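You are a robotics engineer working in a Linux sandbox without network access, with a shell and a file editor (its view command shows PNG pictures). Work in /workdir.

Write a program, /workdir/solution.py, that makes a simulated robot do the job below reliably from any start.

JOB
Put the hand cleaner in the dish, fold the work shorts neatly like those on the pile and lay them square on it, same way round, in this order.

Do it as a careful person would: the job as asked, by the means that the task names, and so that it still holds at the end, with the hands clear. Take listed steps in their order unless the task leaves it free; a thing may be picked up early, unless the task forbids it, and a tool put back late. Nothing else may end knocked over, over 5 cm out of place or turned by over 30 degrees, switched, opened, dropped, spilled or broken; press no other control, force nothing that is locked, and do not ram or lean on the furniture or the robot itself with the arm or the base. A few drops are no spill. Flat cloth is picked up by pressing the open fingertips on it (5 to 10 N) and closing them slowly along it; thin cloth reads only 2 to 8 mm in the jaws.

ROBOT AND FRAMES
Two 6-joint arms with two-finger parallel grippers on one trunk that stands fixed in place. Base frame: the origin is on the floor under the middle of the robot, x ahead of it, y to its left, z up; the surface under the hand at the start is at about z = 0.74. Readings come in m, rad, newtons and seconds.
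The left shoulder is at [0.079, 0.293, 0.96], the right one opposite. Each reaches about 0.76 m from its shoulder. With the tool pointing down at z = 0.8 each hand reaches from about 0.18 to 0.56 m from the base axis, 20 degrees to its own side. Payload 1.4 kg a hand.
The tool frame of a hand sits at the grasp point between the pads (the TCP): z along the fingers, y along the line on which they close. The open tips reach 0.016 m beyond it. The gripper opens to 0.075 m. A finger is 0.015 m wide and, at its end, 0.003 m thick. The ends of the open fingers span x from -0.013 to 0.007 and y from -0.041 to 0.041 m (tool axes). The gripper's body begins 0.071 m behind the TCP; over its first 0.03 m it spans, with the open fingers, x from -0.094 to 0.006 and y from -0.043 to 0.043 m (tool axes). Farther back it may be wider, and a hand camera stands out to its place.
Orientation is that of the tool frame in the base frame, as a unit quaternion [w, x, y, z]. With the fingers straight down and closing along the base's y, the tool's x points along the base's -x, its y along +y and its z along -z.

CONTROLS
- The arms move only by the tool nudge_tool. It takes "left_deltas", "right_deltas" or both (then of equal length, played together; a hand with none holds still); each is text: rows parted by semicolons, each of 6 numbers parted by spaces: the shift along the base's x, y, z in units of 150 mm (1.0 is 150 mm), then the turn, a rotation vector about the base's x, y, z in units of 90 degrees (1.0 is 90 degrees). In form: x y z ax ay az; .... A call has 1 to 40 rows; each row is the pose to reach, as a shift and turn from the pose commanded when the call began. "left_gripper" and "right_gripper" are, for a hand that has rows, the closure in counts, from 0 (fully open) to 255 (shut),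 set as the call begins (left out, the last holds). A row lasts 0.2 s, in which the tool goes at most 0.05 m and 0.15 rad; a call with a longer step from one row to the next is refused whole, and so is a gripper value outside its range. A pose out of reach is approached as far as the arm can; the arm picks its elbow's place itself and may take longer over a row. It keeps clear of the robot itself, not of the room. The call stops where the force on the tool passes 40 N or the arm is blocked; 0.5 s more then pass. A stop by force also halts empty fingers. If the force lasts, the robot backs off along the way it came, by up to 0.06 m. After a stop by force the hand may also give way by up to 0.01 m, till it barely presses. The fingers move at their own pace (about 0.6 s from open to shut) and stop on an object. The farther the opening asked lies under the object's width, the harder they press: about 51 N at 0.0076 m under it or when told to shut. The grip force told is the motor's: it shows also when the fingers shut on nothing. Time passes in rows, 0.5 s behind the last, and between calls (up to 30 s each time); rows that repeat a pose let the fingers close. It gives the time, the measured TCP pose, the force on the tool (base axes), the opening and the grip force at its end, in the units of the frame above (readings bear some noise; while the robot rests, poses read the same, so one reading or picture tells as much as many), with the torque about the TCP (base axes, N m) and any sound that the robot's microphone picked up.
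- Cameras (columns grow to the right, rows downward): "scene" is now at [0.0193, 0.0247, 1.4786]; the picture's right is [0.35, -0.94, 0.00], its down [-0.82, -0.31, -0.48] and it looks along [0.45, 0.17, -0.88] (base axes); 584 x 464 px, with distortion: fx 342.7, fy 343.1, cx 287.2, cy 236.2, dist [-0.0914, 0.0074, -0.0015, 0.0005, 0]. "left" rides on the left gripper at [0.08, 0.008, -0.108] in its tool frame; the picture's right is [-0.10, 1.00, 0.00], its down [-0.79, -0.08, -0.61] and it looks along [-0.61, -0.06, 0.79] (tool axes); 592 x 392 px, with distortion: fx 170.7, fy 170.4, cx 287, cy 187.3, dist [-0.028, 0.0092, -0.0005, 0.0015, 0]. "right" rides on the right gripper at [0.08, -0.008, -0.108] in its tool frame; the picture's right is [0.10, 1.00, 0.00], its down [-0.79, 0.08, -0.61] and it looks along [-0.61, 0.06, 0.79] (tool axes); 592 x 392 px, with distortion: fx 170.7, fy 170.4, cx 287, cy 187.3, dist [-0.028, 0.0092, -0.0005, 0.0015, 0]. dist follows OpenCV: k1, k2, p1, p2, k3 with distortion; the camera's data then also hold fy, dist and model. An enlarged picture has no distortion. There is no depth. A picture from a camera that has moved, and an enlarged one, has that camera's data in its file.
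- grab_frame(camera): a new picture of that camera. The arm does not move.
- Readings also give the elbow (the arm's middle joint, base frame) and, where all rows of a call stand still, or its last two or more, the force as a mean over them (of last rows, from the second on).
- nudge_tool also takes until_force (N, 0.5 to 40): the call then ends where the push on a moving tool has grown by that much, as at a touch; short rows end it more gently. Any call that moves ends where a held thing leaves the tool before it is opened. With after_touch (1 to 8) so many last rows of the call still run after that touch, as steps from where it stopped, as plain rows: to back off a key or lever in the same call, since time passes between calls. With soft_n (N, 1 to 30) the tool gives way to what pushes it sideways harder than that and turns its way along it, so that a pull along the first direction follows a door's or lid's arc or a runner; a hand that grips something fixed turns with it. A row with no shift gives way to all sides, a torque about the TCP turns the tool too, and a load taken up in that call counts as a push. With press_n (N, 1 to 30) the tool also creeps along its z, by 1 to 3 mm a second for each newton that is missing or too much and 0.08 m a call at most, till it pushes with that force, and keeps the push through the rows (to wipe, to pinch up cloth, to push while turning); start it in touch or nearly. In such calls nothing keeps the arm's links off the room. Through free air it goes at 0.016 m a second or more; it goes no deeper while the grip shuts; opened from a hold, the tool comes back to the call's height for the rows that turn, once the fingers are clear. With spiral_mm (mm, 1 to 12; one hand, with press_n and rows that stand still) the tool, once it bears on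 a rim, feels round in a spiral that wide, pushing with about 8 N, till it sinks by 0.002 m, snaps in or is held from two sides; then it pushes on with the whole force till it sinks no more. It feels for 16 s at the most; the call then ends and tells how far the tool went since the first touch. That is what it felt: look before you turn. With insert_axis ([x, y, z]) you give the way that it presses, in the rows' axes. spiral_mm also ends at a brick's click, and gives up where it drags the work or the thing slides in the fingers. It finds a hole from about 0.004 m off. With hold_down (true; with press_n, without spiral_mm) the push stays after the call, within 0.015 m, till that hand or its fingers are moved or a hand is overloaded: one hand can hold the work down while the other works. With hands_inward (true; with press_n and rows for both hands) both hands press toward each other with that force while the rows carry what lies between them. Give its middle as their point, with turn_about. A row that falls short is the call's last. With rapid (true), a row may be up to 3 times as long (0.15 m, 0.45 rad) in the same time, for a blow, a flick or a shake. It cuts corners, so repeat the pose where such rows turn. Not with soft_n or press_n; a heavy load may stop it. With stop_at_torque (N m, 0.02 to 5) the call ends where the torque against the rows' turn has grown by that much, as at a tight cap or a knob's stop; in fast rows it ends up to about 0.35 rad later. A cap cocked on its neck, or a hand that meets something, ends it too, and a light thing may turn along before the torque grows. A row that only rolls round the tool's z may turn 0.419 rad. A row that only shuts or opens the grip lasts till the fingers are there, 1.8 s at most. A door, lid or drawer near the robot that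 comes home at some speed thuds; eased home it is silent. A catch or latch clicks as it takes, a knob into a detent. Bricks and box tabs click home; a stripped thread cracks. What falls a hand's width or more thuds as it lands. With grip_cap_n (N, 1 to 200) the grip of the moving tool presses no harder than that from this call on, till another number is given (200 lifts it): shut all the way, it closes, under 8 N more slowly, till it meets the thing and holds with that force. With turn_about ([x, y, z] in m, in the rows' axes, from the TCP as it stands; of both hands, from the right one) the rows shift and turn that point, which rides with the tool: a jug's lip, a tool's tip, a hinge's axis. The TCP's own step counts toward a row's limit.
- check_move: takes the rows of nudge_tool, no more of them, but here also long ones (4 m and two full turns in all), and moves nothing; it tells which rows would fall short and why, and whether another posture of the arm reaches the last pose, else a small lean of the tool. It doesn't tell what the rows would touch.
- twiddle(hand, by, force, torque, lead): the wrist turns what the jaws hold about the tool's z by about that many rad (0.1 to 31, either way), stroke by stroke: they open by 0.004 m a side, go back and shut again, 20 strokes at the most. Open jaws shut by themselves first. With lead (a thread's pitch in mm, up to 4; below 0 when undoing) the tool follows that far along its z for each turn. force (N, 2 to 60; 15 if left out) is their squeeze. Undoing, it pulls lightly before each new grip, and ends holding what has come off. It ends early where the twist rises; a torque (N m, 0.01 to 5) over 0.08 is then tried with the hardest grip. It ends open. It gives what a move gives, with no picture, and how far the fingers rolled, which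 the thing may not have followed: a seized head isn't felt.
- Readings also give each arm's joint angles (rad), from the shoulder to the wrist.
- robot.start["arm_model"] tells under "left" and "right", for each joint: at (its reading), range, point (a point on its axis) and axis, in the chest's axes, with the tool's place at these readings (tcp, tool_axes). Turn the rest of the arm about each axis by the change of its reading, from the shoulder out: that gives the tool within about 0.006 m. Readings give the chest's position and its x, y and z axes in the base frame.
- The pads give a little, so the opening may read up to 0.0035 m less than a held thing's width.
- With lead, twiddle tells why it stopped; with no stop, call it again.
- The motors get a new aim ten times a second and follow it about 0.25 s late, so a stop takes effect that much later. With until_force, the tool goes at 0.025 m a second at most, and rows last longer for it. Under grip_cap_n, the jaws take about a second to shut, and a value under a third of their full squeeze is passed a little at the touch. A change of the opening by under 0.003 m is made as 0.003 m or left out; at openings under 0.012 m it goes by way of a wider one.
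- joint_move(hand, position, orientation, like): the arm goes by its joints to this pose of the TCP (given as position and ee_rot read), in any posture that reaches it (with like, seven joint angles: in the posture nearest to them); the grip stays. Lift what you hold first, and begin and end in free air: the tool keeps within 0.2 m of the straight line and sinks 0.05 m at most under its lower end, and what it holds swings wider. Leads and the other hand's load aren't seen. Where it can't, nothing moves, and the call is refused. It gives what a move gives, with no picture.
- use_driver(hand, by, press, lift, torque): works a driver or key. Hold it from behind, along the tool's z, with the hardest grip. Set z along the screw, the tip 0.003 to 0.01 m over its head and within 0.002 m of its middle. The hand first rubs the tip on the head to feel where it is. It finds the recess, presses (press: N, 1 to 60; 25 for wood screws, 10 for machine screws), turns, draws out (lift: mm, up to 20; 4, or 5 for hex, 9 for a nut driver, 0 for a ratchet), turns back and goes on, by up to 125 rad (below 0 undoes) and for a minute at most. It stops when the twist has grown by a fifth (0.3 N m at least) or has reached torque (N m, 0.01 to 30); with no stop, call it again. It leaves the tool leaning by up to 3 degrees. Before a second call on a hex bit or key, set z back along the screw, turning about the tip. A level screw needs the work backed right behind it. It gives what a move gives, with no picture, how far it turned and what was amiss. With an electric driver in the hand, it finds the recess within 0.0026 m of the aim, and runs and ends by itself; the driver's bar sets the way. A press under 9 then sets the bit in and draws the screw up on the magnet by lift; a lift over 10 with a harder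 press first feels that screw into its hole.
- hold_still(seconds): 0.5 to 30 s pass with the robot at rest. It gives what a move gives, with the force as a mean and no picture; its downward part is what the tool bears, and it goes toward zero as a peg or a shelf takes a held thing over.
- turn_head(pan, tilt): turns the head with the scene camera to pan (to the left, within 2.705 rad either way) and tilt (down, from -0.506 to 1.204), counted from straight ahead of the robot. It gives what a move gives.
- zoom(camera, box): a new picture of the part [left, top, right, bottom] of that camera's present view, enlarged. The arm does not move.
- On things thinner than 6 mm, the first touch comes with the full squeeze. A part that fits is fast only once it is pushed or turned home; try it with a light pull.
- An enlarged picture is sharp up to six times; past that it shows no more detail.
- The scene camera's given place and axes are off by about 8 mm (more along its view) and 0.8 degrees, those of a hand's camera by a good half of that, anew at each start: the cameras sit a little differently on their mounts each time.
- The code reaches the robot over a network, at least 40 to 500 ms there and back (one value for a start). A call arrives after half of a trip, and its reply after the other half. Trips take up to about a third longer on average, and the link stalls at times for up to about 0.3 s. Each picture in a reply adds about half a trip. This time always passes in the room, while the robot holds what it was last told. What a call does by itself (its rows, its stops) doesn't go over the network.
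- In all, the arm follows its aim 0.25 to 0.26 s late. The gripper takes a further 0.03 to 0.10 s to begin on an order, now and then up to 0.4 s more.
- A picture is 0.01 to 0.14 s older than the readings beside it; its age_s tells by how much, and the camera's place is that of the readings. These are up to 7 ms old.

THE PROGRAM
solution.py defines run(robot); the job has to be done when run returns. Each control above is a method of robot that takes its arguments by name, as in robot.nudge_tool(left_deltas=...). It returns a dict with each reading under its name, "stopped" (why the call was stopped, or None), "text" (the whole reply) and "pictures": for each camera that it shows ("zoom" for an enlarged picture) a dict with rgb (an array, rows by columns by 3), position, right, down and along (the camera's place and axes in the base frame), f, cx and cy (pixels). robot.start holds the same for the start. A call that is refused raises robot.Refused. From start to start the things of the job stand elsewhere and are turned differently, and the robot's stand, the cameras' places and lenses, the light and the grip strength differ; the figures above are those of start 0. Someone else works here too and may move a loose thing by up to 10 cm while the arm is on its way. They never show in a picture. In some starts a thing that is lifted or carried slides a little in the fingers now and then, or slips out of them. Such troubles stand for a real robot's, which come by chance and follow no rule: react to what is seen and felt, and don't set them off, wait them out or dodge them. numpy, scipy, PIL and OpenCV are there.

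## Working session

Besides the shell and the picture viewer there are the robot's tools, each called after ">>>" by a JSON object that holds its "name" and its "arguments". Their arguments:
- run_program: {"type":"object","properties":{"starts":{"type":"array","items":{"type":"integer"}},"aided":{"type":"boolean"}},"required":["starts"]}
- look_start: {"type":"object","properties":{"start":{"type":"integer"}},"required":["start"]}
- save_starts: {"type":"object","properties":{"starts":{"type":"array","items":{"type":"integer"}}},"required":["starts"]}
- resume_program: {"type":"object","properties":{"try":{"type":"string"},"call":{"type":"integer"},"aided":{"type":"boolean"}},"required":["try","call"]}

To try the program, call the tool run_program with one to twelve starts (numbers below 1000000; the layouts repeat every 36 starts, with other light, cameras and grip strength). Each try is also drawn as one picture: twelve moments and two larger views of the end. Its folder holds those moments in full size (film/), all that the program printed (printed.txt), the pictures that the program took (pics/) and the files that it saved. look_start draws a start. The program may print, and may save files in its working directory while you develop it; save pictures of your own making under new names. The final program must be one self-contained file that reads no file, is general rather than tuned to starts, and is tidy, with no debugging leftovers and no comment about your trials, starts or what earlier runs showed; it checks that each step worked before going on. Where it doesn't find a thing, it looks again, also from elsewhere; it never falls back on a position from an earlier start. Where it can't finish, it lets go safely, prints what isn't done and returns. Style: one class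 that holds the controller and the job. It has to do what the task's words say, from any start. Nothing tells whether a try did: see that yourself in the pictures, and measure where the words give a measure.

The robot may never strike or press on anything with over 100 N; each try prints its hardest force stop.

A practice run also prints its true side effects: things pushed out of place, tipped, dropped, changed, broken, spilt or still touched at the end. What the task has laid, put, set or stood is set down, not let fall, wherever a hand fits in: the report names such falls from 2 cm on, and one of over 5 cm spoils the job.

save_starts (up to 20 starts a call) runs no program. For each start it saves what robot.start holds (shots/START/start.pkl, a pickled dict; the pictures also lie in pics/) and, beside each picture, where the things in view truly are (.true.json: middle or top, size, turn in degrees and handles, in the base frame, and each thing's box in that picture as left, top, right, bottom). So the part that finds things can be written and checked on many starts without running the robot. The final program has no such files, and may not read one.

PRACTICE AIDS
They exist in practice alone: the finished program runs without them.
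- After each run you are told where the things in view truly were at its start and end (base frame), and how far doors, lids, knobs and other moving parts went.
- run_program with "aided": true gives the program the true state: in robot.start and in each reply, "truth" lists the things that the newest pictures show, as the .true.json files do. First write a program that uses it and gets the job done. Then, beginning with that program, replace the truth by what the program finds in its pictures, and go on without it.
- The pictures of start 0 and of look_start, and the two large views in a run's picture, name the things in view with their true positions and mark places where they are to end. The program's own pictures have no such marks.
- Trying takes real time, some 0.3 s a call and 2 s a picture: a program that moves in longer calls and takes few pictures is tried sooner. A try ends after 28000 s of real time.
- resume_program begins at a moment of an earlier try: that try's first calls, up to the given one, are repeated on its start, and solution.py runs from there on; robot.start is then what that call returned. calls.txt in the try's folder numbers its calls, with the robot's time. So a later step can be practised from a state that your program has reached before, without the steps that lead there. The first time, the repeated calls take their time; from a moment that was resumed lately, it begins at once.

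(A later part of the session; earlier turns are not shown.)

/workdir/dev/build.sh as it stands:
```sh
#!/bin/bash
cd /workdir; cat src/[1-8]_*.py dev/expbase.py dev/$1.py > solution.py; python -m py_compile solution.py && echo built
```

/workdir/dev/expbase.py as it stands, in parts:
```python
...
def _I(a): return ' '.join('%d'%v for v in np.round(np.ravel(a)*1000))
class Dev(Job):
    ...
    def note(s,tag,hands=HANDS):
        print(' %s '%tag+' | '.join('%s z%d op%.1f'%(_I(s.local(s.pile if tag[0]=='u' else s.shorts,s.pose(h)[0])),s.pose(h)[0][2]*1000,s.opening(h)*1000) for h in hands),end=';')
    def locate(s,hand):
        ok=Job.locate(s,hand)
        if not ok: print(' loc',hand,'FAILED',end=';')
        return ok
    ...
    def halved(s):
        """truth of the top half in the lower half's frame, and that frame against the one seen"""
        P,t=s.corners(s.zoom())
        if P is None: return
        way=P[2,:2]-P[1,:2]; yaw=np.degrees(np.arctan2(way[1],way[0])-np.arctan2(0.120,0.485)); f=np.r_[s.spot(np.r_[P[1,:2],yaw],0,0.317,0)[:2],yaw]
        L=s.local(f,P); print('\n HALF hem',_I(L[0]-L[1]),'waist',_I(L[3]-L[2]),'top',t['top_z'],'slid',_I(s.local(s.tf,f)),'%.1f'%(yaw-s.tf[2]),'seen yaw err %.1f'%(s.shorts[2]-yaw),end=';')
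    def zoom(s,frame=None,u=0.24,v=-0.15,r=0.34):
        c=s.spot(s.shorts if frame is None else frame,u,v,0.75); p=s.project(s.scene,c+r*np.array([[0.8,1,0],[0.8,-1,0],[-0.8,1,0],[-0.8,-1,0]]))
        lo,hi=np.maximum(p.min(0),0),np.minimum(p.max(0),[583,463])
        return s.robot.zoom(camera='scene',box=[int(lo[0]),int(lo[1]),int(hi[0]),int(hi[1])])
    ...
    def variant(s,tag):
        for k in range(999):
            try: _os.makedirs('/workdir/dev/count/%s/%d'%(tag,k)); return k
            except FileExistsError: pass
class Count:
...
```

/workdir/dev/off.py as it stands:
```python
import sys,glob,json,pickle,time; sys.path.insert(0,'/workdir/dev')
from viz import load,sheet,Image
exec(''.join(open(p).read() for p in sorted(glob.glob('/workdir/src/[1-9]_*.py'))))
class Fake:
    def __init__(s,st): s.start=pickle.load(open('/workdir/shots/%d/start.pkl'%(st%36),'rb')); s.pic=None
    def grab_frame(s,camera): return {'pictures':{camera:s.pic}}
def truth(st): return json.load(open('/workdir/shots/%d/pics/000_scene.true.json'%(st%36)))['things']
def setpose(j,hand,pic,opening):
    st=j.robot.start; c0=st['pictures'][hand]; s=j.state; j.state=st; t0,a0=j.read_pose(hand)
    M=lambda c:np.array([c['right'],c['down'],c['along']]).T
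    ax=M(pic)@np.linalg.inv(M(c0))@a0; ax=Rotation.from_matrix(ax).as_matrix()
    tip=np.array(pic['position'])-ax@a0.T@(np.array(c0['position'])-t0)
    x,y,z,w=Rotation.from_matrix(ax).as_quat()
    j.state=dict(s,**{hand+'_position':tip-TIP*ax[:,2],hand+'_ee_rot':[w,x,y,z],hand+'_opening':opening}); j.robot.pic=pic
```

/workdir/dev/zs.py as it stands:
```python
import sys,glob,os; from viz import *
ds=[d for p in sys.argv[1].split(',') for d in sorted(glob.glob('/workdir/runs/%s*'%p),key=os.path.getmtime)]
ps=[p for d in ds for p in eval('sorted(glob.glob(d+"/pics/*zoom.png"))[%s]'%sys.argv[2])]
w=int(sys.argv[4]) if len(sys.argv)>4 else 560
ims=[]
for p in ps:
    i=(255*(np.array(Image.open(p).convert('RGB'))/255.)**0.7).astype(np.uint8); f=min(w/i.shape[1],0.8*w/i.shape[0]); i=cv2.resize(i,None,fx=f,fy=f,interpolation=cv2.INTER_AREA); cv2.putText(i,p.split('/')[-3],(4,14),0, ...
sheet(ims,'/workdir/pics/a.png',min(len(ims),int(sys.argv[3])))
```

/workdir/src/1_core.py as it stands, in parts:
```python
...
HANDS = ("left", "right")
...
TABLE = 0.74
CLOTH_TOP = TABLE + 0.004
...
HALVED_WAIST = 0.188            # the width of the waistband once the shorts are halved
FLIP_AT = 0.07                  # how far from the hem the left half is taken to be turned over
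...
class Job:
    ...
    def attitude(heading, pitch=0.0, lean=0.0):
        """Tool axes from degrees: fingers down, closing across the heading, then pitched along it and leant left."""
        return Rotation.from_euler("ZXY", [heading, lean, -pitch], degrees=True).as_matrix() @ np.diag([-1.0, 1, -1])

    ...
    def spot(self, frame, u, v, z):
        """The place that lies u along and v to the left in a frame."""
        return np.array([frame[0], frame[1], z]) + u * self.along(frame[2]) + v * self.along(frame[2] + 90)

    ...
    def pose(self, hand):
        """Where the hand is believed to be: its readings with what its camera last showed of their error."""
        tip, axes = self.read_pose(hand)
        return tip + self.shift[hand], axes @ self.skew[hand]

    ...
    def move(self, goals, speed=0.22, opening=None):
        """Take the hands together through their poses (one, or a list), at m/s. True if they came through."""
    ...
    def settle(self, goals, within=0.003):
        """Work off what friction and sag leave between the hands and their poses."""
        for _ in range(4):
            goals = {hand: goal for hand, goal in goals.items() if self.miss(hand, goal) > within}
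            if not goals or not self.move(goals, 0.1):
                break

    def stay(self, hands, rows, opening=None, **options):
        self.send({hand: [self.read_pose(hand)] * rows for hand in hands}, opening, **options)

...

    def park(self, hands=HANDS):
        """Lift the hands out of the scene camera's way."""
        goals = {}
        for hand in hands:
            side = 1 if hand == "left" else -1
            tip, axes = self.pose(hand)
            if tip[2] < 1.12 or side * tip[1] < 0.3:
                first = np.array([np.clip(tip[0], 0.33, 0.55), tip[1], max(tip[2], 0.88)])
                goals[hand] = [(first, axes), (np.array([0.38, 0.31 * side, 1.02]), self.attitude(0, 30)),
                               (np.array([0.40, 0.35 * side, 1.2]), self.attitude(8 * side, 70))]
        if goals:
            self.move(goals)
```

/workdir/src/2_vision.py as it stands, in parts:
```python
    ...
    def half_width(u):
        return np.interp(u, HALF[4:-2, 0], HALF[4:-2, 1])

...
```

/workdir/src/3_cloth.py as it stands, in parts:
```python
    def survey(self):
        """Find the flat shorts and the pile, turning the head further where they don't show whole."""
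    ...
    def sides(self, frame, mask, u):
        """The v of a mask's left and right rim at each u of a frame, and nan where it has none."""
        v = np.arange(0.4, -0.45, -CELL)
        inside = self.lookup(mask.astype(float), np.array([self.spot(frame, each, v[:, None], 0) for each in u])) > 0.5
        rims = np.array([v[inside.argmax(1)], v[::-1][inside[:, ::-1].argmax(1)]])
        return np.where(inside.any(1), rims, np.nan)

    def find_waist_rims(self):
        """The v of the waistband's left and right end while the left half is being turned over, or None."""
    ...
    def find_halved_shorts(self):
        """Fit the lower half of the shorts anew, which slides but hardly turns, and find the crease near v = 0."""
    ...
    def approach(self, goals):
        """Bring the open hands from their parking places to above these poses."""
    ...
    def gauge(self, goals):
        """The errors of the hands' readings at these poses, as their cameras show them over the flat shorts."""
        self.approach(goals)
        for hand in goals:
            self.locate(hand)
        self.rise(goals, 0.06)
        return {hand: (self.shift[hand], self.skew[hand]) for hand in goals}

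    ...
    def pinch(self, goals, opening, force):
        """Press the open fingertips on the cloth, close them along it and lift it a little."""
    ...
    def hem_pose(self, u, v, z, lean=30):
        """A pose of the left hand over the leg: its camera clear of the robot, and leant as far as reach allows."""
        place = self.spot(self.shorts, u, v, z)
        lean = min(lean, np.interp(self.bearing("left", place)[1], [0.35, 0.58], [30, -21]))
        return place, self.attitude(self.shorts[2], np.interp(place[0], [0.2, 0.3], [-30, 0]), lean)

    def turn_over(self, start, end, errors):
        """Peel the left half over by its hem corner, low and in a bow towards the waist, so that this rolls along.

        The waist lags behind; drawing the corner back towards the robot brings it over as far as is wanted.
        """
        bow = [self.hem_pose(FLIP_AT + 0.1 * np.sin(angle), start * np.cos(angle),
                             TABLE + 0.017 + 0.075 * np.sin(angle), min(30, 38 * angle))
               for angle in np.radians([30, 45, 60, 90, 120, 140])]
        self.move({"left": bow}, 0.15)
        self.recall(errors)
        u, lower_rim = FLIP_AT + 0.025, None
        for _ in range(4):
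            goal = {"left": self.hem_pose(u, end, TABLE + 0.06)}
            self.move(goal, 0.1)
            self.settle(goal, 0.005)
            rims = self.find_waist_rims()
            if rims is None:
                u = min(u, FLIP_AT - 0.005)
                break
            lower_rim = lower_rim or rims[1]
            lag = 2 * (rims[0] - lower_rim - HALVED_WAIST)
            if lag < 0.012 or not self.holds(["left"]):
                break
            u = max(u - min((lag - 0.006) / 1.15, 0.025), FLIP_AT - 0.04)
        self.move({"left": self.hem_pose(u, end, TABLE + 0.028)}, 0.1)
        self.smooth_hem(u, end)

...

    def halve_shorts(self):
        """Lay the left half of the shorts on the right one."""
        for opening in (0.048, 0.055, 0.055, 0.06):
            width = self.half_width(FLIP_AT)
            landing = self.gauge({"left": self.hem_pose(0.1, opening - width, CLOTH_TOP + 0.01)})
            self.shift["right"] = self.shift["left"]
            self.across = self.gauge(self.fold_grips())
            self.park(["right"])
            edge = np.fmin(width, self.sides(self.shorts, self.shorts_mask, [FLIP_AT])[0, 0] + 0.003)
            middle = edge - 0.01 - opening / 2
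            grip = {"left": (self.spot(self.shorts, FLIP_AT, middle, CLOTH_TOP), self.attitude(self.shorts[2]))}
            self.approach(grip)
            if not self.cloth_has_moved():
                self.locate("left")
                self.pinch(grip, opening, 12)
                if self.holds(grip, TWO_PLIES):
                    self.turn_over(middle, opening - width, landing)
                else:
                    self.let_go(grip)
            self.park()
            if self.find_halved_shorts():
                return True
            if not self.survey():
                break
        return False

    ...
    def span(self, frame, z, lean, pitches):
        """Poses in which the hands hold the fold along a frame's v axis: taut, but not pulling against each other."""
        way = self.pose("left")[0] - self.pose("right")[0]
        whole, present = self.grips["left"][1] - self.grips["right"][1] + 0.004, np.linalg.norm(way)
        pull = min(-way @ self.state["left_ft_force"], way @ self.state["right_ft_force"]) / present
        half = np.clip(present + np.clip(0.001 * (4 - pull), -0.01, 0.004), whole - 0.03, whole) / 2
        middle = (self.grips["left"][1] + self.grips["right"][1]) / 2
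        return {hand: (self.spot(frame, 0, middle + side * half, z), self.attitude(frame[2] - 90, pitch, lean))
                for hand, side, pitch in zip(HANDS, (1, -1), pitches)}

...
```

View /workdir/pics/a.png

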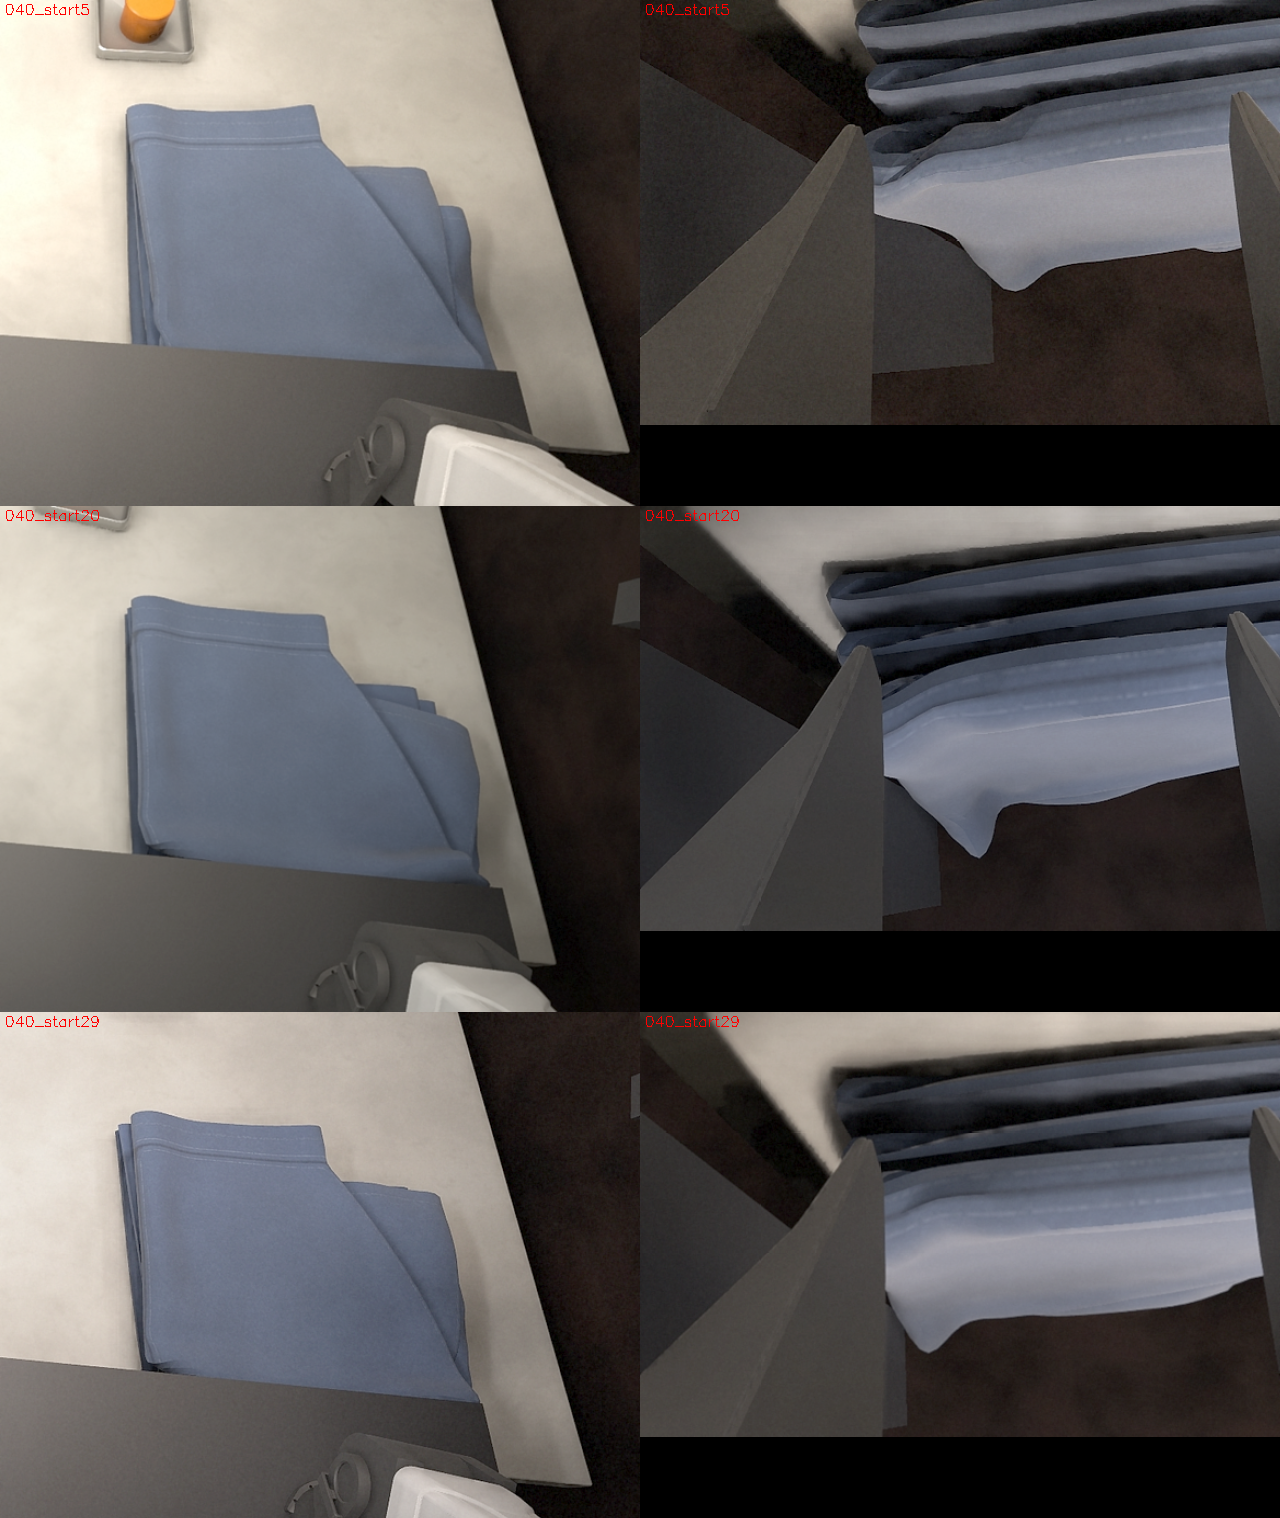

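```bash
cd /workdir; cut -c1-700 runs/040_start20/printed.txt | grep -v "^ ! "; cut -c1-700 runs/040_start5/printed.txt | grep -v "^ ! "; cat runs/03[789]*/printed.txt | cut -c1-200 | head -60
```

```text
layout 20 jar True; [jar 25] new0; pinch 3.7; rims 14 -187 u98; rims 0 -190 u76;
 HALF hem 20 66 waist -3 -7 top 0.778 slid -8 3 1.2 seen yaw err -1.3; crease -5; [half 53] new0; pinch 8.3 7.9; [held 61] [draped 71] band 295 -24 at 60 -58 59 -241 z 798 798 Fy -9 3; ! 79 left hand out of reach, approached as far as the arm can: row 1 (row 1: the arm would meet the robot's body; short by 0.
 band 270 -6 at 36 -47 38 -233 z 797 798 Fy -6 2; [square 80] RESULT hems 100 -280 / 152 -330 waists 264 -198 / 270 -185 neck 274 -4 top 0.83
 [end 86]Done.
layout 5 jar True; [jar 26] new0; pinch 3.6; rims 0 -190 u96;
 HALF hem 27 -16 waist 8 3 top 0.766 slid -6 0 1.4 seen yaw err -0.6; crease 9; [half 53] new0; pinch 8.1 8.4; [held 63] [draped 73] band 291 6 at 62 -40 58 -263 z 800 797 Fy -2 -1; band 279 0 at 42 -39 32 -258 z 799 797 Fy 8 0; band 271 -8 at 32 -39 23 -259 z 798 797 Fy 0 1; [square 83] RESULT hems 161 -309 / 207 -298 waists 268 -185 / 269 -183 neck 259 5 top 0.811
 [end 89]Done.
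start l 255 -230 828 h-92 l17 p33 [-1.2, -13.3, 0.5] [1.269, 0.794, 0.0, 1.375, 0.337, 1.623, -0.45] | start r 248 -426 821 h-83 l7 p11 [3.1, 11.3, 2.6] [-0.686, -0.099, 0.0, 2.517, 0.508, 1.618, 0.76
[ 0.007 -0.005  0.003] [0.261 2.496 1.856]
[-0.003 -0.005  0.003] [-5.888  2.02   3.379]
27.41765559807174 {'left': array([ 0.205, -0.045]), 'right': array([ 0.205, -0.258])}
  -> {'left': ('217 -212 796', 5), 'right': ('228 -429 796', 5)}
 ! 1 stopped in row 5 (left hand): the arm was blocked; the commanded pose is now the measured one
 l 241 -246 809 h-98 l-4 p37 [0.0, 0.1, 0.3] [1.166, 0.941, 0.0, 1.161, 0.483, 1.206, -0.415] |  r 224 -414 800 h-82 l-15 p6 [-0.3, 1.2, -0.5] [-0.546, 0.19, 0.0, 2.337, 0.74, 1.819, 0.88] | 
time_s: 132.2
left_position: [0.2432, -0.2363, 0.8219]
left_ee_rot: [0.187, 0.707, 0.63, -0.261]
left_ft_force: [0.0, 0.1, 0.3]
left_moment: [-0.09, -0.07, 0.0]
left_opening: 0.0069
left_grip_force: 37.0
left_joint angles: [1.166, 0.941, 0.0, 1.161, 0.483, 1.206, -0.415]
left_elbow: [0.1521, 0.086, 1.116]
right_position: [0.228, -0.4118, 0.8157]
right_ee_rot: [-0.041, 0.642, 0.754, -0.132]
right_ft_force: [-0.3, 1.2, -0.5]
right_moment: [0.18, -0.04, 0.06]
right_opening: 0.0061
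right_grip_force: 26.0
right_joint angles: [-0.546, 0.19, 0.0, 2.337, 0.74, 1.819, 0.88]
right_elbow: [0.12, -0.336, 1.2188]
left joints allow a turn about the tool's z of: [1.222, -2.443]
right joints allow a turn about the tool's z of: [1.047, -3.142]
chest position: [0.0001, 0.0001, 0.96]
chest axes: [[1.0, 0.0001, 0.0], [-0.0001, 1.0, 0.0], [0.0, 0.0, 1.0]]
head pan, tilt: [0.082, 1.101]
stops so far: 1
stopped in row 5 (left hand): the arm was blocked; the commanded pose is now the measured one
  -> {'left': ('217 -212 809', 3), 'right': ('228 -429 800', 3)}
 l 224 -230 810 h-90 l-9 p33 [4.3, -11.7, -1.8] [1.182, 0.902, 0.0, 1.21, 0.52, 1.232, -0.26] |  r 221 -419 799 h-86 l-17 p9 [-0.6, 4.8, 0.6] [-0.541, 0.209, 0.0, 2.325, 0.763, 1.869, 0.965] | 
  -> {'left': ('217 -212 809', 1), 'right': ('228 -429 800', 1)}
 l 218 -227 814 h-89 l-9 p33 [5.2, -15.2, -2.1] [1.19, 0.881, 0.0, 1.23, 0.524, 1.244, -0.229] |  r 219 -419 799 h-87 l-18 p9 [-4.6, 8.0, 2.3] [-0.543, 0.215, 0.0, 2.321, 0.771, 1.873, 0.974] | 
  -> {'left': ('217 -212 809', 1), 'right': ('228 -429 800', 1)}
 l 217 -225 812 h-89 l-9 p33 [2.6, -12.3, -2.9] [1.19, 0.88, 0.0, 1.239, 0.522, 1.244, -0.23] |  r 219 -420 800 h-87 l-18 p9 [-3.1, 10.3, 0.3] [-0.545, 0.215, 0.0, 2.321, 0.771, 1.876, 0.972] | 
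  -> {'left': ('217 -212 809', 1), 'right': ('228 -429 800', 1)}
 l 218 -224 812 h-89 l-9 p32 [1.7, -12.1, -3.1] [1.19, 0.878, 0.0, 1.239, 0.527, 1.248, -0.23] |  r 220 -421 800 h-87 l-17 p9 [-5.5, 11.7, 1.7] [-0.545, 0.215, 0.0, 2.32, 0.768, 1.876, 0.972] | 
  -> {'left': ('194 -212 796', 3), 'right': ('205 -429 796', 3)}
 l 207 -222 808 h-91 l-18 p32 [-0.7, -11.2, -0.7] [1.157, 0.934, 0.0, 1.173, 0.595, 1.094, -0.232] |  r 217 -420 799 h-85 l-24 p8 [-4.2, 11.6, 3.5] [-0.52, 0.319, 0.0, 2.232, 0.866, 1.913, 0.991] | 
  -> {'left': ('194 -212 808', 1), 'right': ('205 -429 799', 1)}
 l 200 -223 808 h-90 l-21 p32 [1.9, -14.2, -1.0] [1.159, 0.946, 0.0, 1.159, 0.609, 1.063, -0.197] |  r 212 -422 798 h-87 l-26 p9 [-1.1, 14.4, 7.6] [-0.511, 0.342, 0.0, 2.224, 0.888, 1.948, 1.025] | 
  -> {'left': ('194 -212 808', 1), 'right': ('205 -429 799', 1)}
 ! 10 left hand out of reach, approached as far as the arm can: row 1 (row 1: the arm would meet the robot's body; short by 0.
 l 199 -223 807 h-90 l-21 p32 [-0.2, -11.7, 0.4] [1.159, 0.946, 0.0, 1.162, 0.602, 1.059, -0.192] |  r 209 -423 798 h-87 l-27 p9 [2.3, 16.0, 7.9] [-0.511, 0.344, 0.0, 2.225, 0.892, 1.957, 1.025] | 
[ 0.003 -0.015  0.003] [ 1.093 -2.794 -1.077]
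[ 0.002 -0.017  0.002] [-0.664  1.345  0.291]
  r 206 -259 z818 h-80 l2 p-21 F [-4 -4 -1] el 0.65 op75.0 | 
  r 205 -258 z767 h-80 l3 p-19 F [-5 -4  2] el 0.70 op75.0 | 
  r 206 -258 z765 h-80 l3 p-19 F [6 4 0] el 0.70 op75.0 | 
  r 205 -256 z748 h-79 l3 p-19 F [-7 -6  5] el 0.67 op75.0 | 
P r 207 -252 z747 h-79 l3 p-20 F [-3 -3  7] el 0.67 op75.0 | 
P r 224 -233 z744 h-79 l7 p-25 F [-6 -5 14] el 0.60 op8.0 | 
  r 223 -235 z745 h-79 l8 p-27 F [9 5 5] el 0.74 op8.0 | 
 pinch 8.0;  l 203 -40 z810 h-85 l-1 p10 F [ 8 -1 -1] el 1.55 op74.8 |   r 207 -262 z817 h-77 l10 p-7 F [-3 -2  1] el 0.64 op75.0 | 
  l 210 -39 z777 h-85 l2 p8 F [0 2 2] el 1.64 op74.8 |   r 208 -258 z768 h-77 l10 p-7 F [-2 -2  2] el 0.69 op75.0 | 
  l 200 -38 z760 h-84 l-1 p8 F [-5  1  2] el 1.65 op74.8 |   r 207 -257 z766 h-76 l9 p-7 F [1 0 1] el 0.70 op75.0 | 
  l 205 -39 z763 h-85 l-0 p8 F [-5  1  1] el 1.63 op74.8 |   r 204 -259 z760 h-76 l9 p-7 F [-3 -2  1] el 0.72 op75.0 | 
  l 205 -39 z763 h-85 l-0 p8 F [-4  1  0] el 1.63 op74.8 |   r 203 -258 z761 h-76 l9 p-7 F [ 8  6 -1] el 0.70 op75.0 | 
```

```bash
cd /workdir; python - <<'E'
p='src/3_cloth.py'; s=open(p).read()
a=s.index('        self.move({"left": self.hem_pose(u, end, TABLE + 0.028)}, 0.1)'); b=s.index('    def halve_shorts')
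s=s[:a]+'''        self.unroll_hem(u, end)

    def unroll_hem(self, u, v):
        """Give the cloth slack, open the fingers a little and draw them off outwards, which lays the held edge flat."""
        slack = {"left": self.hem_pose(u, v + 0.015, TABLE + 0.027)}
        self.move(slack, 0.08)
        self.settle(slack, 0.005)
        self.stay(slack, 2, 0.018)
        self.move({"left": [self.hem_pose(u + ahead, v - out, TABLE + height) for ahead, out, height in (
            (0, 0.035, 0.048), (0, 0.05, 0.08), (0.05, 0.05, 0.11))]}, 0.08)

'''+s[b:]
s=s.replace('''            width = self.half_width(FLIP_AT)
            landing = self.gauge({"left": self.hem_pose(0.1, opening - width, CLOTH_TOP + 0.01)})''','''            width = self.half_width(FLIP_AT)
            end = opening + 0.02 - width
            landing = self.gauge({"left": self.hem_pose(0.1, end, CLOTH_TOP + 0.01)})''')
s=s.replace("self.turn_over(middle, opening - width, landing)","self.turn_over(middle, end, landing)")
s=s.replace("u, lower_rim = FLIP_AT + 0.025, None","u, lower_rim = FLIP_AT + 0.018, None")
s=s.replace("whole - 0.03, whole) / 2","whole - 0.045, whole) / 2")
open(p,'w').write(s)
p='src/1_core.py'; s=open(p).read()
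a=s.index('    def park(')
s=s[:a]+'''    def park(self, hands=HANDS):
        """Lift the hands out of the scene camera's way; one that the robot's body holds up first goes ahead."""
        for _ in range(3):
            goals = {}
            for hand in hands:
                side = 1 if hand == "left" else -1
                tip, axes = self.pose(hand)
                if tip[2] < 1.12 or side * tip[1] < 0.3:
                    first = np.array([np.clip(tip[0], 0.33, 0.55), tip[1], max(tip[2], 0.88)])
                    goals[hand] = [(first, axes), (np.array([0.38, 0.31 * side, 1.02]), self.attitude(0, 30)),
                                   (np.array([0.40, 0.35 * side, 1.2]), self.attitude(8 * side, 70))]
            if not goals or self.move(goals):
                return
            self.move({hand: (self.pose(hand)[0] + [0.05, 0, 0], self.pose(hand)[1]) for hand in goals}, 0.1)

'''
open(p,'w').write(s)
E
dev/build.sh f1
```

```text
built
```

>>> {"name": "run_program", "arguments": {"starts": [20,29,28,4,10,26], "aided": true}}

```text
start 20: the program ran to its end; ended at 164 s after 100 calls; force stops 0; side effects: none; picture: runs/053_start20/film.png
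truly, at the start (base frame, m): hand cleaner middle [0.306, -0.284, 0.798], turned -89.0 degrees; dish top [0.612, -0.126, 0.744], turned -100.0 degrees; blue work shorts middle [0.418, 0.24, 0.743], its own corners (two of the hem, then the upper outer ends) [[0.164, 0.544, 0.746], [0.197, -0.089, 0.746], [0.67, 0.054, 0.747], [0.649, 0.447, 0.751]], the middle of its top edge [0.66, 0.252, 0.742], 100% lying open; folded blue shorts middle [0.311, -0.328, 0.764], turned -88.0 degrees; folded blue shorts middle [0.291, -0.331, 0.748], turned -91.0 degrees; dish middle [0.612, -0.126, 0.75], turned -100.0 degrees
truly, at the end (base frame, m): hand cleaner middle [0.607, -0.128, 0.77], turned -21.0 degrees; dish top [0.611, -0.126, 0.744], turned -101.0 degrees; blue work shorts middle [0.304, -0.332, 0.782], its own corners (two of the hem, then the upper outer ends) [[0.309, -0.491, 0.753], [0.337, -0.513, 0.756], [0.461, -0.408, 0.759], [0.45, -0.4, 0.789]], the middle of its top edge [0.475, -0.217, 0.783], 31% lying open; folded blue shorts middle [0.31, -0.328, 0.764], turned -88.0 degrees; folded blue shorts middle [0.291, -0.331, 0.748], turned -91.0 degrees; dish middle [0.611, -0.126, 0.75], turned -101.0 degrees
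layout 20 jar True; [jar 25] new0; pinch 6.7; rims 21 -188 u91; rims 1 -188 u65;
 HALF hem -1 6 waist -8 6 top 0.767 slid -9 0 1.3 seen yaw err -1.4; crease 1; [half 53] new0; pinch 7.8 7.9; [held 61] [draped 71] band 305 -41 at 62 -57 60 -249 z 799 797 Fy 0 3; ! 77 left hand out of reach, approached as far as the arm can: row 2 (row 2: the arm would meet the robot's body; short by 0.
 ! 78 left hand out of reach, approached as far as the arm can: row 1 (row 1: the arm would meet the robot's body; short by 0.
 ! 79 left hand out of reach, approached as far as the arm can: row 1 (row 1: the arm would meet the robot's body; short by 0.
 ! 80 left hand out of reach, approached as far as the arm can: row 1 (row 1: the arm would meet the robot's body; short by 0.
 ! 81 left hand out of reach, approached as far as the arm can: row 1 (row 1: the arm would meet the robot's body; short by 0.
 ! 82 left hand out of reach, approached as far as the arm can: row 1 (row 1: the arm would meet the robot's body; short by 0.
 band 305 -41 at 60 -56 48 -240 z 799 797 Fy -3 0; ! 84 left hand out of reach, approached as far as the arm can: row 1 (row 1: the arm would meet the robot's body; short by 0.
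 ! 85 left hand out of reach, approached as far as the arm can: row 1 (row 1: the arm would meet the robot's body; short by 0.
 ! 86 left hand out of reach, approached as far as the arm can: row 1 (row 1: the arm would meet the robot's body; short by 0.
 ! 87 left hand out of reach, approached as far as the arm can: row 1 (row 1: the arm would meet the robot's body; short by 0.
 ! 88 left hand out of reach, approached as far as the arm can: row 1 (row 1: the arm would meet the robot's body; short by 0.
 ! 89 left hand out of reach, approached as far as the arm can: row 1 (row 1: the arm would meet the robot's body; short by 0.
 band 301 -45 at 58 -53 34 -235 z 799 796 Fy -9 0; [square 90] ! 91 left hand out of reach, approached as far as the arm can: row 1 (row 1: the arm would meet the robot's body; short by 0.
 RESULT hems 131 -321 / 159 -344 waists 275 -235 / 286 -243 neck 307 -53 top 0.823
 [end 96]Done.

start 29: the program ran to its end; ended at 159 s after 102 calls; force stops 0; side effects: none; picture: runs/053_start29/film.png
truly, at the start (base frame, m): hand cleaner middle [0.314, -0.305, 0.798], turned -86.0 degrees; dish top [0.666, -0.213, 0.744], turned -82.0 degrees; blue work shorts middle [0.418, 0.19, 0.743], its own corners (two of the hem, then the upper outer ends) [[0.164, 0.494, 0.746], [0.197, -0.139, 0.746], [0.67, 0.004, 0.747], [0.649, 0.397, 0.751]], the middle of its top edge [0.66, 0.202, 0.742], 100% lying open; folded blue shorts middle [0.321, -0.348, 0.764], turned -84.0 degrees; folded blue shorts middle [0.303, -0.349, 0.748], turned -87.0 degrees; dish middle [0.666, -0.213, 0.75], turned -82.0 degrees
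truly, at the end (base frame, m): hand cleaner middle [0.668, -0.215, 0.77], turned -27.0 degrees; dish top [0.666, -0.213, 0.744], turned -82.0 degrees; blue work shorts middle [0.296, -0.328, 0.781], its own corners (two of the hem, then the upper outer ends) [[0.344, -0.505, 0.771], [0.37, -0.507, 0.778], [0.461, -0.382, 0.776], [0.442, -0.377, 0.793]], the middle of its top edge [0.445, -0.19, 0.788], 31% lying open; folded blue shorts middle [0.321, -0.348, 0.764], turned -84.0 degrees; folded blue shorts middle [0.303, -0.349, 0.748], turned -87.0 degrees
layout 29 jar True; [jar 31] new13; pinch 3.8; rims 21 -186 u91; rims -3 -192 u65;
 HALF hem -1 1 waist -9 -3 top 0.766 slid -15 -4 1.8 seen yaw err -2.1; crease 0; [half 60] new0; pinch 9.0 8.3; [held 69] [draped 79] band 303 -31 at 61 -54 58 -249 z 799 797 Fy -2 2; band 277 -7 at 31 -43 41 -239 z 797 798 Fy -7 4; ! 88 left hand out of reach, approached as far as the arm can: row 1 (row 1: the arm would meet the robot's body; short by 0.
 band 276 -7 at 31 -42 37 -237 z 798 796 Fy -12 3; ! 90 left hand out of reach, approached as far as the arm can: row 1 (row 1: the arm would meet the robot's body; short by 0.
 ! 91 left hand out of reach, approached as far as the arm can: row 1 (row 1: the arm would meet the robot's body; short by 0.
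 band 274 -11 at 29 -41 25 -235 z 797 796 Fy -4 4; [square 92] ! 93 left hand out of reach, approached as far as the arm can: row 1 (row 1: the arm would meet the robot's body; short by 0.
 RESULT hems 145 -317 / 171 -321 waists 256 -199 / 275 -206 neck 279 -14 top 0.816
 [end 98]Done.

start 28: the program ran to its end; ended at 152 s after 108 calls; force stops 0; side effects: none; picture: runs/053_start28/film.png
truly, at the start (base frame, m): hand cleaner middle [0.365, -0.35, 0.798], turned -90.0 degrees; blue work shorts middle [0.468, 0.14, 0.743], its own corners (two of the hem, then the upper outer ends) [[0.214, 0.444, 0.746], [0.247, -0.189, 0.746], [0.72, -0.046, 0.747], [0.699, 0.347, 0.751]], the middle of its top edge [0.71, 0.152, 0.742], 100% lying open; folded blue shorts middle [0.369, -0.394, 0.764], turned -89.0 degrees; folded blue shorts middle [0.349, -0.397, 0.748], turned -91.0 degrees; dish middle [0.629, -0.354, 0.75], turned -67.0 degrees
truly, at the end (base frame, m): hand cleaner middle [0.629, -0.354, 0.77], turned -37.0 degrees; dish top [0.629, -0.354, 0.744], turned -67.0 degrees; blue work shorts middle [0.353, -0.371, 0.781], its own corners (two of the hem, then the upper outer ends) [[0.381, -0.507, 0.773], [0.428, -0.555, 0.768], [0.51, -0.444, 0.777], [0.49, -0.418, 0.79]], the middle of its top edge [0.506, -0.246, 0.779], 33% lying open; folded blue shorts middle [0.369, -0.394, 0.764], turned -89.0 degrees; folded blue shorts middle [0.349, -0.397, 0.748], turned -91.0 degrees; dish middle [0.629, -0.354, 0.75], turned -67.0 degrees
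layout 28 jar True; [jar 35] new0; pinch 3.9; rims 21 -189 u87; rims 3 -192 u62;
 HALF hem 11 93 waist -8 23 top 0.777 slid -24 -15 2.4 seen yaw err -1.7; crease 12; [half 69] new0; pinch 10.1 6.6; [held 77] [draped 87] band 309 -25 at 59 -45 58 -256 z 801 798 Fy 0 0; band 283 -13 at 30 -36 36 -247 z 799 798 Fy -7 6; band 275 -9 at 21 -33 27 -244 z 798 799 Fy -1 3; [square 98] RESULT hems 149 -271 / 195 -320 waists 260 -184 / 279 -210 neck 279 -12 top 0.81
 [end 104]Done.

start 4: the program ran to its end; ended at 163 s after 91 calls; force stops 0; side effects: none; picture: runs/053_start4/film.png
truly, at the start (base frame, m): hand cleaner middle [0.424, -0.208, 0.798], turned -90.0 degrees; dish top [0.695, -0.129, 0.744], turned -79.0 degrees; blue work shorts middle [0.515, 0.355, 0.743], its own corners (two of the hem, then the upper outer ends) [[0.259, 0.657, 0.746], [0.297, 0.024, 0.746], [0.768, 0.171, 0.747], [0.744, 0.563, 0.751]], the middle of its top edge [0.757, 0.369, 0.742], 100% lying open; folded blue shorts middle [0.428, -0.252, 0.764], turned -89.0 degrees; folded blue shorts middle [0.409, -0.255, 0.748], turned -92.0 degrees; dish middle [0.695, -0.129, 0.75], turned -79.0 degrees
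truly, at the end (base frame, m): hand cleaner middle [0.69, -0.125, 0.77], turned -89.0 degrees; dish top [0.695, -0.129, 0.744], turned -79.0 degrees; blue work shorts middle [0.412, -0.233, 0.782], its own corners (two of the hem, then the upper outer ends) [[0.44, -0.366, 0.773], [0.477, -0.417, 0.772], [0.572, -0.302, 0.778], [0.566, -0.263, 0.79]], the middle of its top edge [0.559, -0.105, 0.775], 31% lying open; folded blue shorts middle [0.428, -0.252, 0.764], turned -89.0 degrees; folded blue shorts middle [0.409, -0.255, 0.748], turned -92.0 degrees; dish middle [0.695, -0.129, 0.75], turned -79.0 degrees
layout 4 jar True; [jar 26] new2; pinch 3.7; rims None u88;
 HALF hem 13 91 waist -2 30 top 0.773 slid -9 2 0.9 seen yaw err -0.1; crease 13; [half 55] new0; pinch 8.3 6.3; [held 65] [draped 75] band 298 -10 at 58 -42 60 -263 z 799 798 Fy -7 2; band 275 -5 at 32 -33 34 -256 z 798 798 Fy -2 0; [square 81] RESULT hems 149 -272 / 185 -324 waists 277 -171 / 282 -211 neck 273 -13 top 0.814
 [end 87]Done.

start 10: the program ran to its end; ended at 153 s after 95 calls; force stops 0; side effects: none; picture: runs/053_start10/film.png
truly, at the start (base frame, m): hand cleaner middle [0.42, -0.219, 0.798], turned -90.0 degrees; dish top [0.686, -0.098, 0.744], turned -111.0 degrees; blue work shorts middle [0.514, 0.341, 0.743], its own corners (two of the hem, then the upper outer ends) [[0.253, 0.639, 0.746], [0.301, 0.007, 0.746], [0.77, 0.162, 0.747], [0.739, 0.553, 0.751]], the middle of its top edge [0.755, 0.359, 0.742], 100% lying open; folded blue shorts middle [0.423, -0.263, 0.764], turned -89.0 degrees; folded blue shorts middle [0.404, -0.266, 0.748], turned -92.0 degrees; dish middle [0.686, -0.098, 0.75], turned -111.0 degrees
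truly, at the end (base frame, m): hand cleaner middle [0.688, -0.098, 0.77], turned -85.0 degrees; dish top [0.686, -0.098, 0.744], turned -111.0 degrees; blue work shorts middle [0.401, -0.245, 0.782], its own corners (two of the hem, then the upper outer ends) [[0.422, -0.403, 0.773], [0.456, -0.431, 0.771], [0.56, -0.315, 0.777], [0.551, -0.281, 0.79]], the middle of its top edge [0.553, -0.116, 0.777], 31% lying open; folded blue shorts middle [0.423, -0.262, 0.764], turned -89.0 degrees; folded blue shorts middle [0.404, -0.265, 0.748], turned -92.0 degrees; dish middle [0.686, -0.098, 0.75], turned -111.0 degrees
layout 10 jar True; [jar 29] new5; pinch 4.0; rims None u90;
 HALF hem 5 29 waist -1 27 top 0.771 slid -8 0 1.4 seen yaw err -1.4; crease 11; [half 57] new1; pinch 10.2 6.4; [held 67] [draped 77] band 299 -24 at 59 -55 59 -249 z 798 797 Fy -7 4; band 279 -12 at 35 -44 35 -238 z 798 798 Fy -8 2; band 269 -6 at 26 -41 27 -235 z 797 797 Fy -4 0; [square 85] RESULT hems 136 -298 / 169 -327 waists 267 -178 / 275 -212 neck 272 -13 top 0.811
 [end 91]Done.

start 26: the program ran to its end; ended at 136 s after 100 calls; force stops 0; side effects: none; picture: runs/053_start26/film.png
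truly, at the start (base frame, m): hand cleaner middle [0.372, -0.281, 0.798], turned -93.0 degrees; dish top [0.62, -0.234, 0.744], turned -112.0 degrees; blue work shorts middle [0.468, 0.19, 0.743], its own corners (two of the hem, then the upper outer ends) [[0.214, 0.494, 0.746], [0.247, -0.139, 0.746], [0.72, 0.004, 0.747], [0.699, 0.397, 0.751]], the middle of its top edge [0.71, 0.202, 0.742], 100% lying open; folded blue shorts middle [0.374, -0.325, 0.764], turned -91.0 degrees; folded blue shorts middle [0.354, -0.325, 0.748], turned -94.0 degrees; dish middle [0.62, -0.234, 0.75], turned -112.0 degrees
truly, at the end (base frame, m): hand cleaner middle [0.618, -0.235, 0.77], turned -64.0 degrees; dish top [0.62, -0.234, 0.744], turned -112.0 degrees; blue work shorts middle [0.351, -0.304, 0.782], its own corners (two of the hem, then the upper outer ends) [[0.366, -0.437, 0.773], [0.395, -0.487, 0.771], [0.508, -0.374, 0.777], [0.499, -0.363, 0.792]], the middle of its top edge [0.517, -0.179, 0.785], 31% lying open; folded blue shorts middle [0.372, -0.323, 0.764], turned -91.0 degrees; folded blue shorts middle [0.352, -0.322, 0.748], turned -94.0 degrees; dish middle [0.62, -0.234, 0.75], turned -112.0 degrees
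layout 26 jar True; [jar 26] new64; pinch 3.6; rims 14 -186 u88; rims 4 -186 u71;
 HALF hem 10 67 waist -1 8 top 0.779 slid -10 0 1.4 seen yaw err -1.4; crease -1; [half 57] new0; pinch 9.0 8.1; [held 66] [draped 76] band 306 -34 at 60 -55 58 -244 z 801 797 Fy -9 4; band 283 -10 at 33 -40 40 -230 z 796 798 Fy -6 1; ! 85 left hand out of reach, approached as far as the arm can: row 1 (row 1: the arm would meet the robot's body; short by 0.
 ! 86 left hand out of reach, approached as far as the arm can: row 1 (row 1: the arm would meet the robot's body; short by 0.
 band 281 -10 at 32 -40 26 -230 z 796 797 Fy -6 4; ! 88 left hand out of reach, approached as far as the arm can: row 1 (row 1: the arm would meet the robot's body; short by 0.
 ! 89 left hand out of reach, approached as far as the arm can: row 1 (row 1: the arm would meet the robot's body; short by 0.
 band 281 -10 at 32 -40 21 -230 z 796 798 Fy -5 5; [square 90] ! 91 left hand out of reach, approached as far as the arm can: row 1 (row 1: the arm would meet the robot's body; short by 0.
 RESULT hems 133 -270 / 163 -320 waists 265 -194 / 274 -205 neck 279 -10 top 0.818
 [end 96]Done.
```

```bash
cd /workdir/dev; python zs.py 053 0:1 3; cp ../pics/a.png ../pics/b.png; python res.py 053 -2:-1 6 0.7
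```

```text
(no output)
```

View /workdir/pics/b.png

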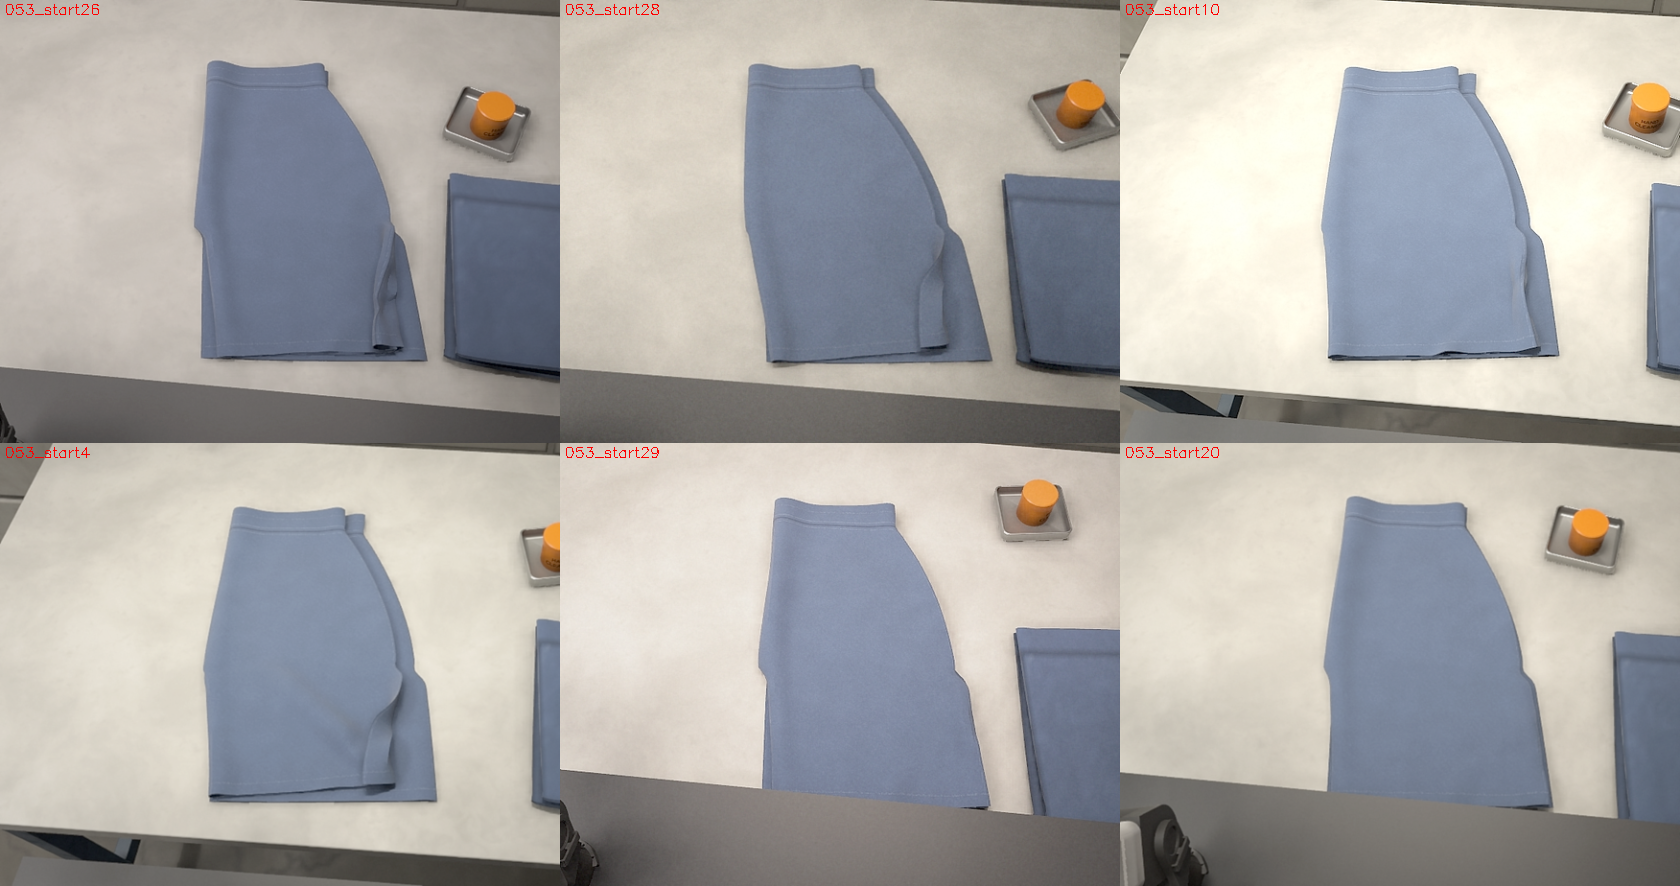

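View /workdir/pics/a.png

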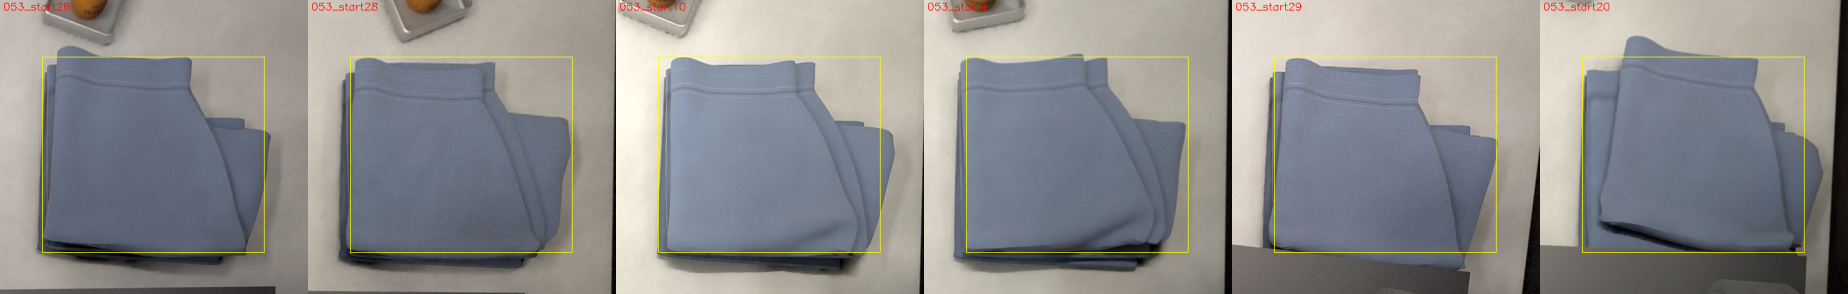

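```bash
cd /workdir; cat > dev/e14.py <<'E'
class D(Dev):
    def flip(s,opening,inner,force,grip_at,op2,slack=0.015):
        width = s.half_width(FLIP_AT); end=grip_at+0.01-width; s.op2=op2; s.slack=slack
        landing = s.gauge({"left": s.hem_pose(0.1, end, CLOTH_TOP + 0.01)})
        edge = np.fmin(width, s.sides(s.shorts, s.shorts_mask, [FLIP_AT])[0, 0] + 0.003)
        middle = edge - inner + opening / 2
        grip = {"left": (s.spot(s.shorts, FLIP_AT, middle, CLOTH_TOP), s.attitude(s.shorts[2]))}
        s.approach(grip); s.locate('left'); s.pinch(grip,opening,force); s.shot()
        s.turn_over(middle,end,landing); s.park(); s.find_halved_shorts(); s.halved(); print(' crease',_I(s.crease))
    def shot(s):
        s.robot.zoom(camera='left',box=[167,90,407,250])
    def unroll_hem(s,u,v):
        slack = {"left": s.hem_pose(u, v + s.slack, TABLE + 0.027)}
        s.move(slack, 0.08); s.settle(slack, 0.005); s.note('rel',['left'])
        s.stay(slack, 2, s.op2); s.shot()
        s.move({"left": [s.hem_pose(u + ahead, v - out, TABLE + height) for ahead, out, height in (
            (0, 0.035, 0.04), (0, 0.05, 0.08), (0.05, 0.05, 0.11))]}, 0.08)
def run(robot):
    s=D(Count(robot)); s.survey()
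    V=VARIANTS[s.variant('d%d_%s'%(s.layout,TAG))%len(VARIANTS)]; print(s.layout,V); s.flip(*V)
E
cat >> dev/e14.py <<'E'
TAG='a'; VARIANTS=[(0.04,0.028,10,0.018,0.018),(0.04,0.045,12,0.045,0.028),(0.048,0.058,12,0.058,0.036)]
E
python - <<'E'
p='/workdir/src/3_cloth.py'; s=open(p).read()
s=s.replace('''            rims = self.find_waist_rims()
            if rims is None:
                u = min(u, FLIP_AT - 0.005)
                break
            lower_rim = lower_rim or rims[1]
            lag = 2 * (rims[0] - lower_rim - HALVED_WAIST)
''','''            rims = self.find_waist_rims()
            if rims is None:
                lag = u - FLIP_AT + 0.012
            else:
                lower_rim = lower_rim or rims[1]
                lag = 2 * (rims[0] - lower_rim - HALVED_WAIST)
''')
open(p,'w').write(s)
E
dev/build.sh e14; ls runs/053_start4/pics | tr '\n' ' '
```

```text
built
000_left.json 000_left.png 000_right.json 000_right.png 000_scene.json 000_scene.png 003_scene.json 003_scene.png 006_right.json 006_right.png 010_right.json 010_right.png 012_right.json 012_right.png 016_right.json 016_right.png 021_right.json 021_right.png 031_scene.json 031_scene.png 033_left.json 033_left.png 038_left.json 038_left.png 039_right.json 039_right.png 044_scene.json 044_scene.png 045_left.json 045_left.png 060_scene.json 060_scene.png 067_scene.json 067_scene.png 068_zoom.json 068_zoom.png 071_scene.json 071_scene.png 097_scene.json 097_scene.png 100_scene.json 100_scene.png 107_zoom.json 107_zoom.png 109_left.json 109_left.png 110_zoom.json 110_zoom.png 
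```

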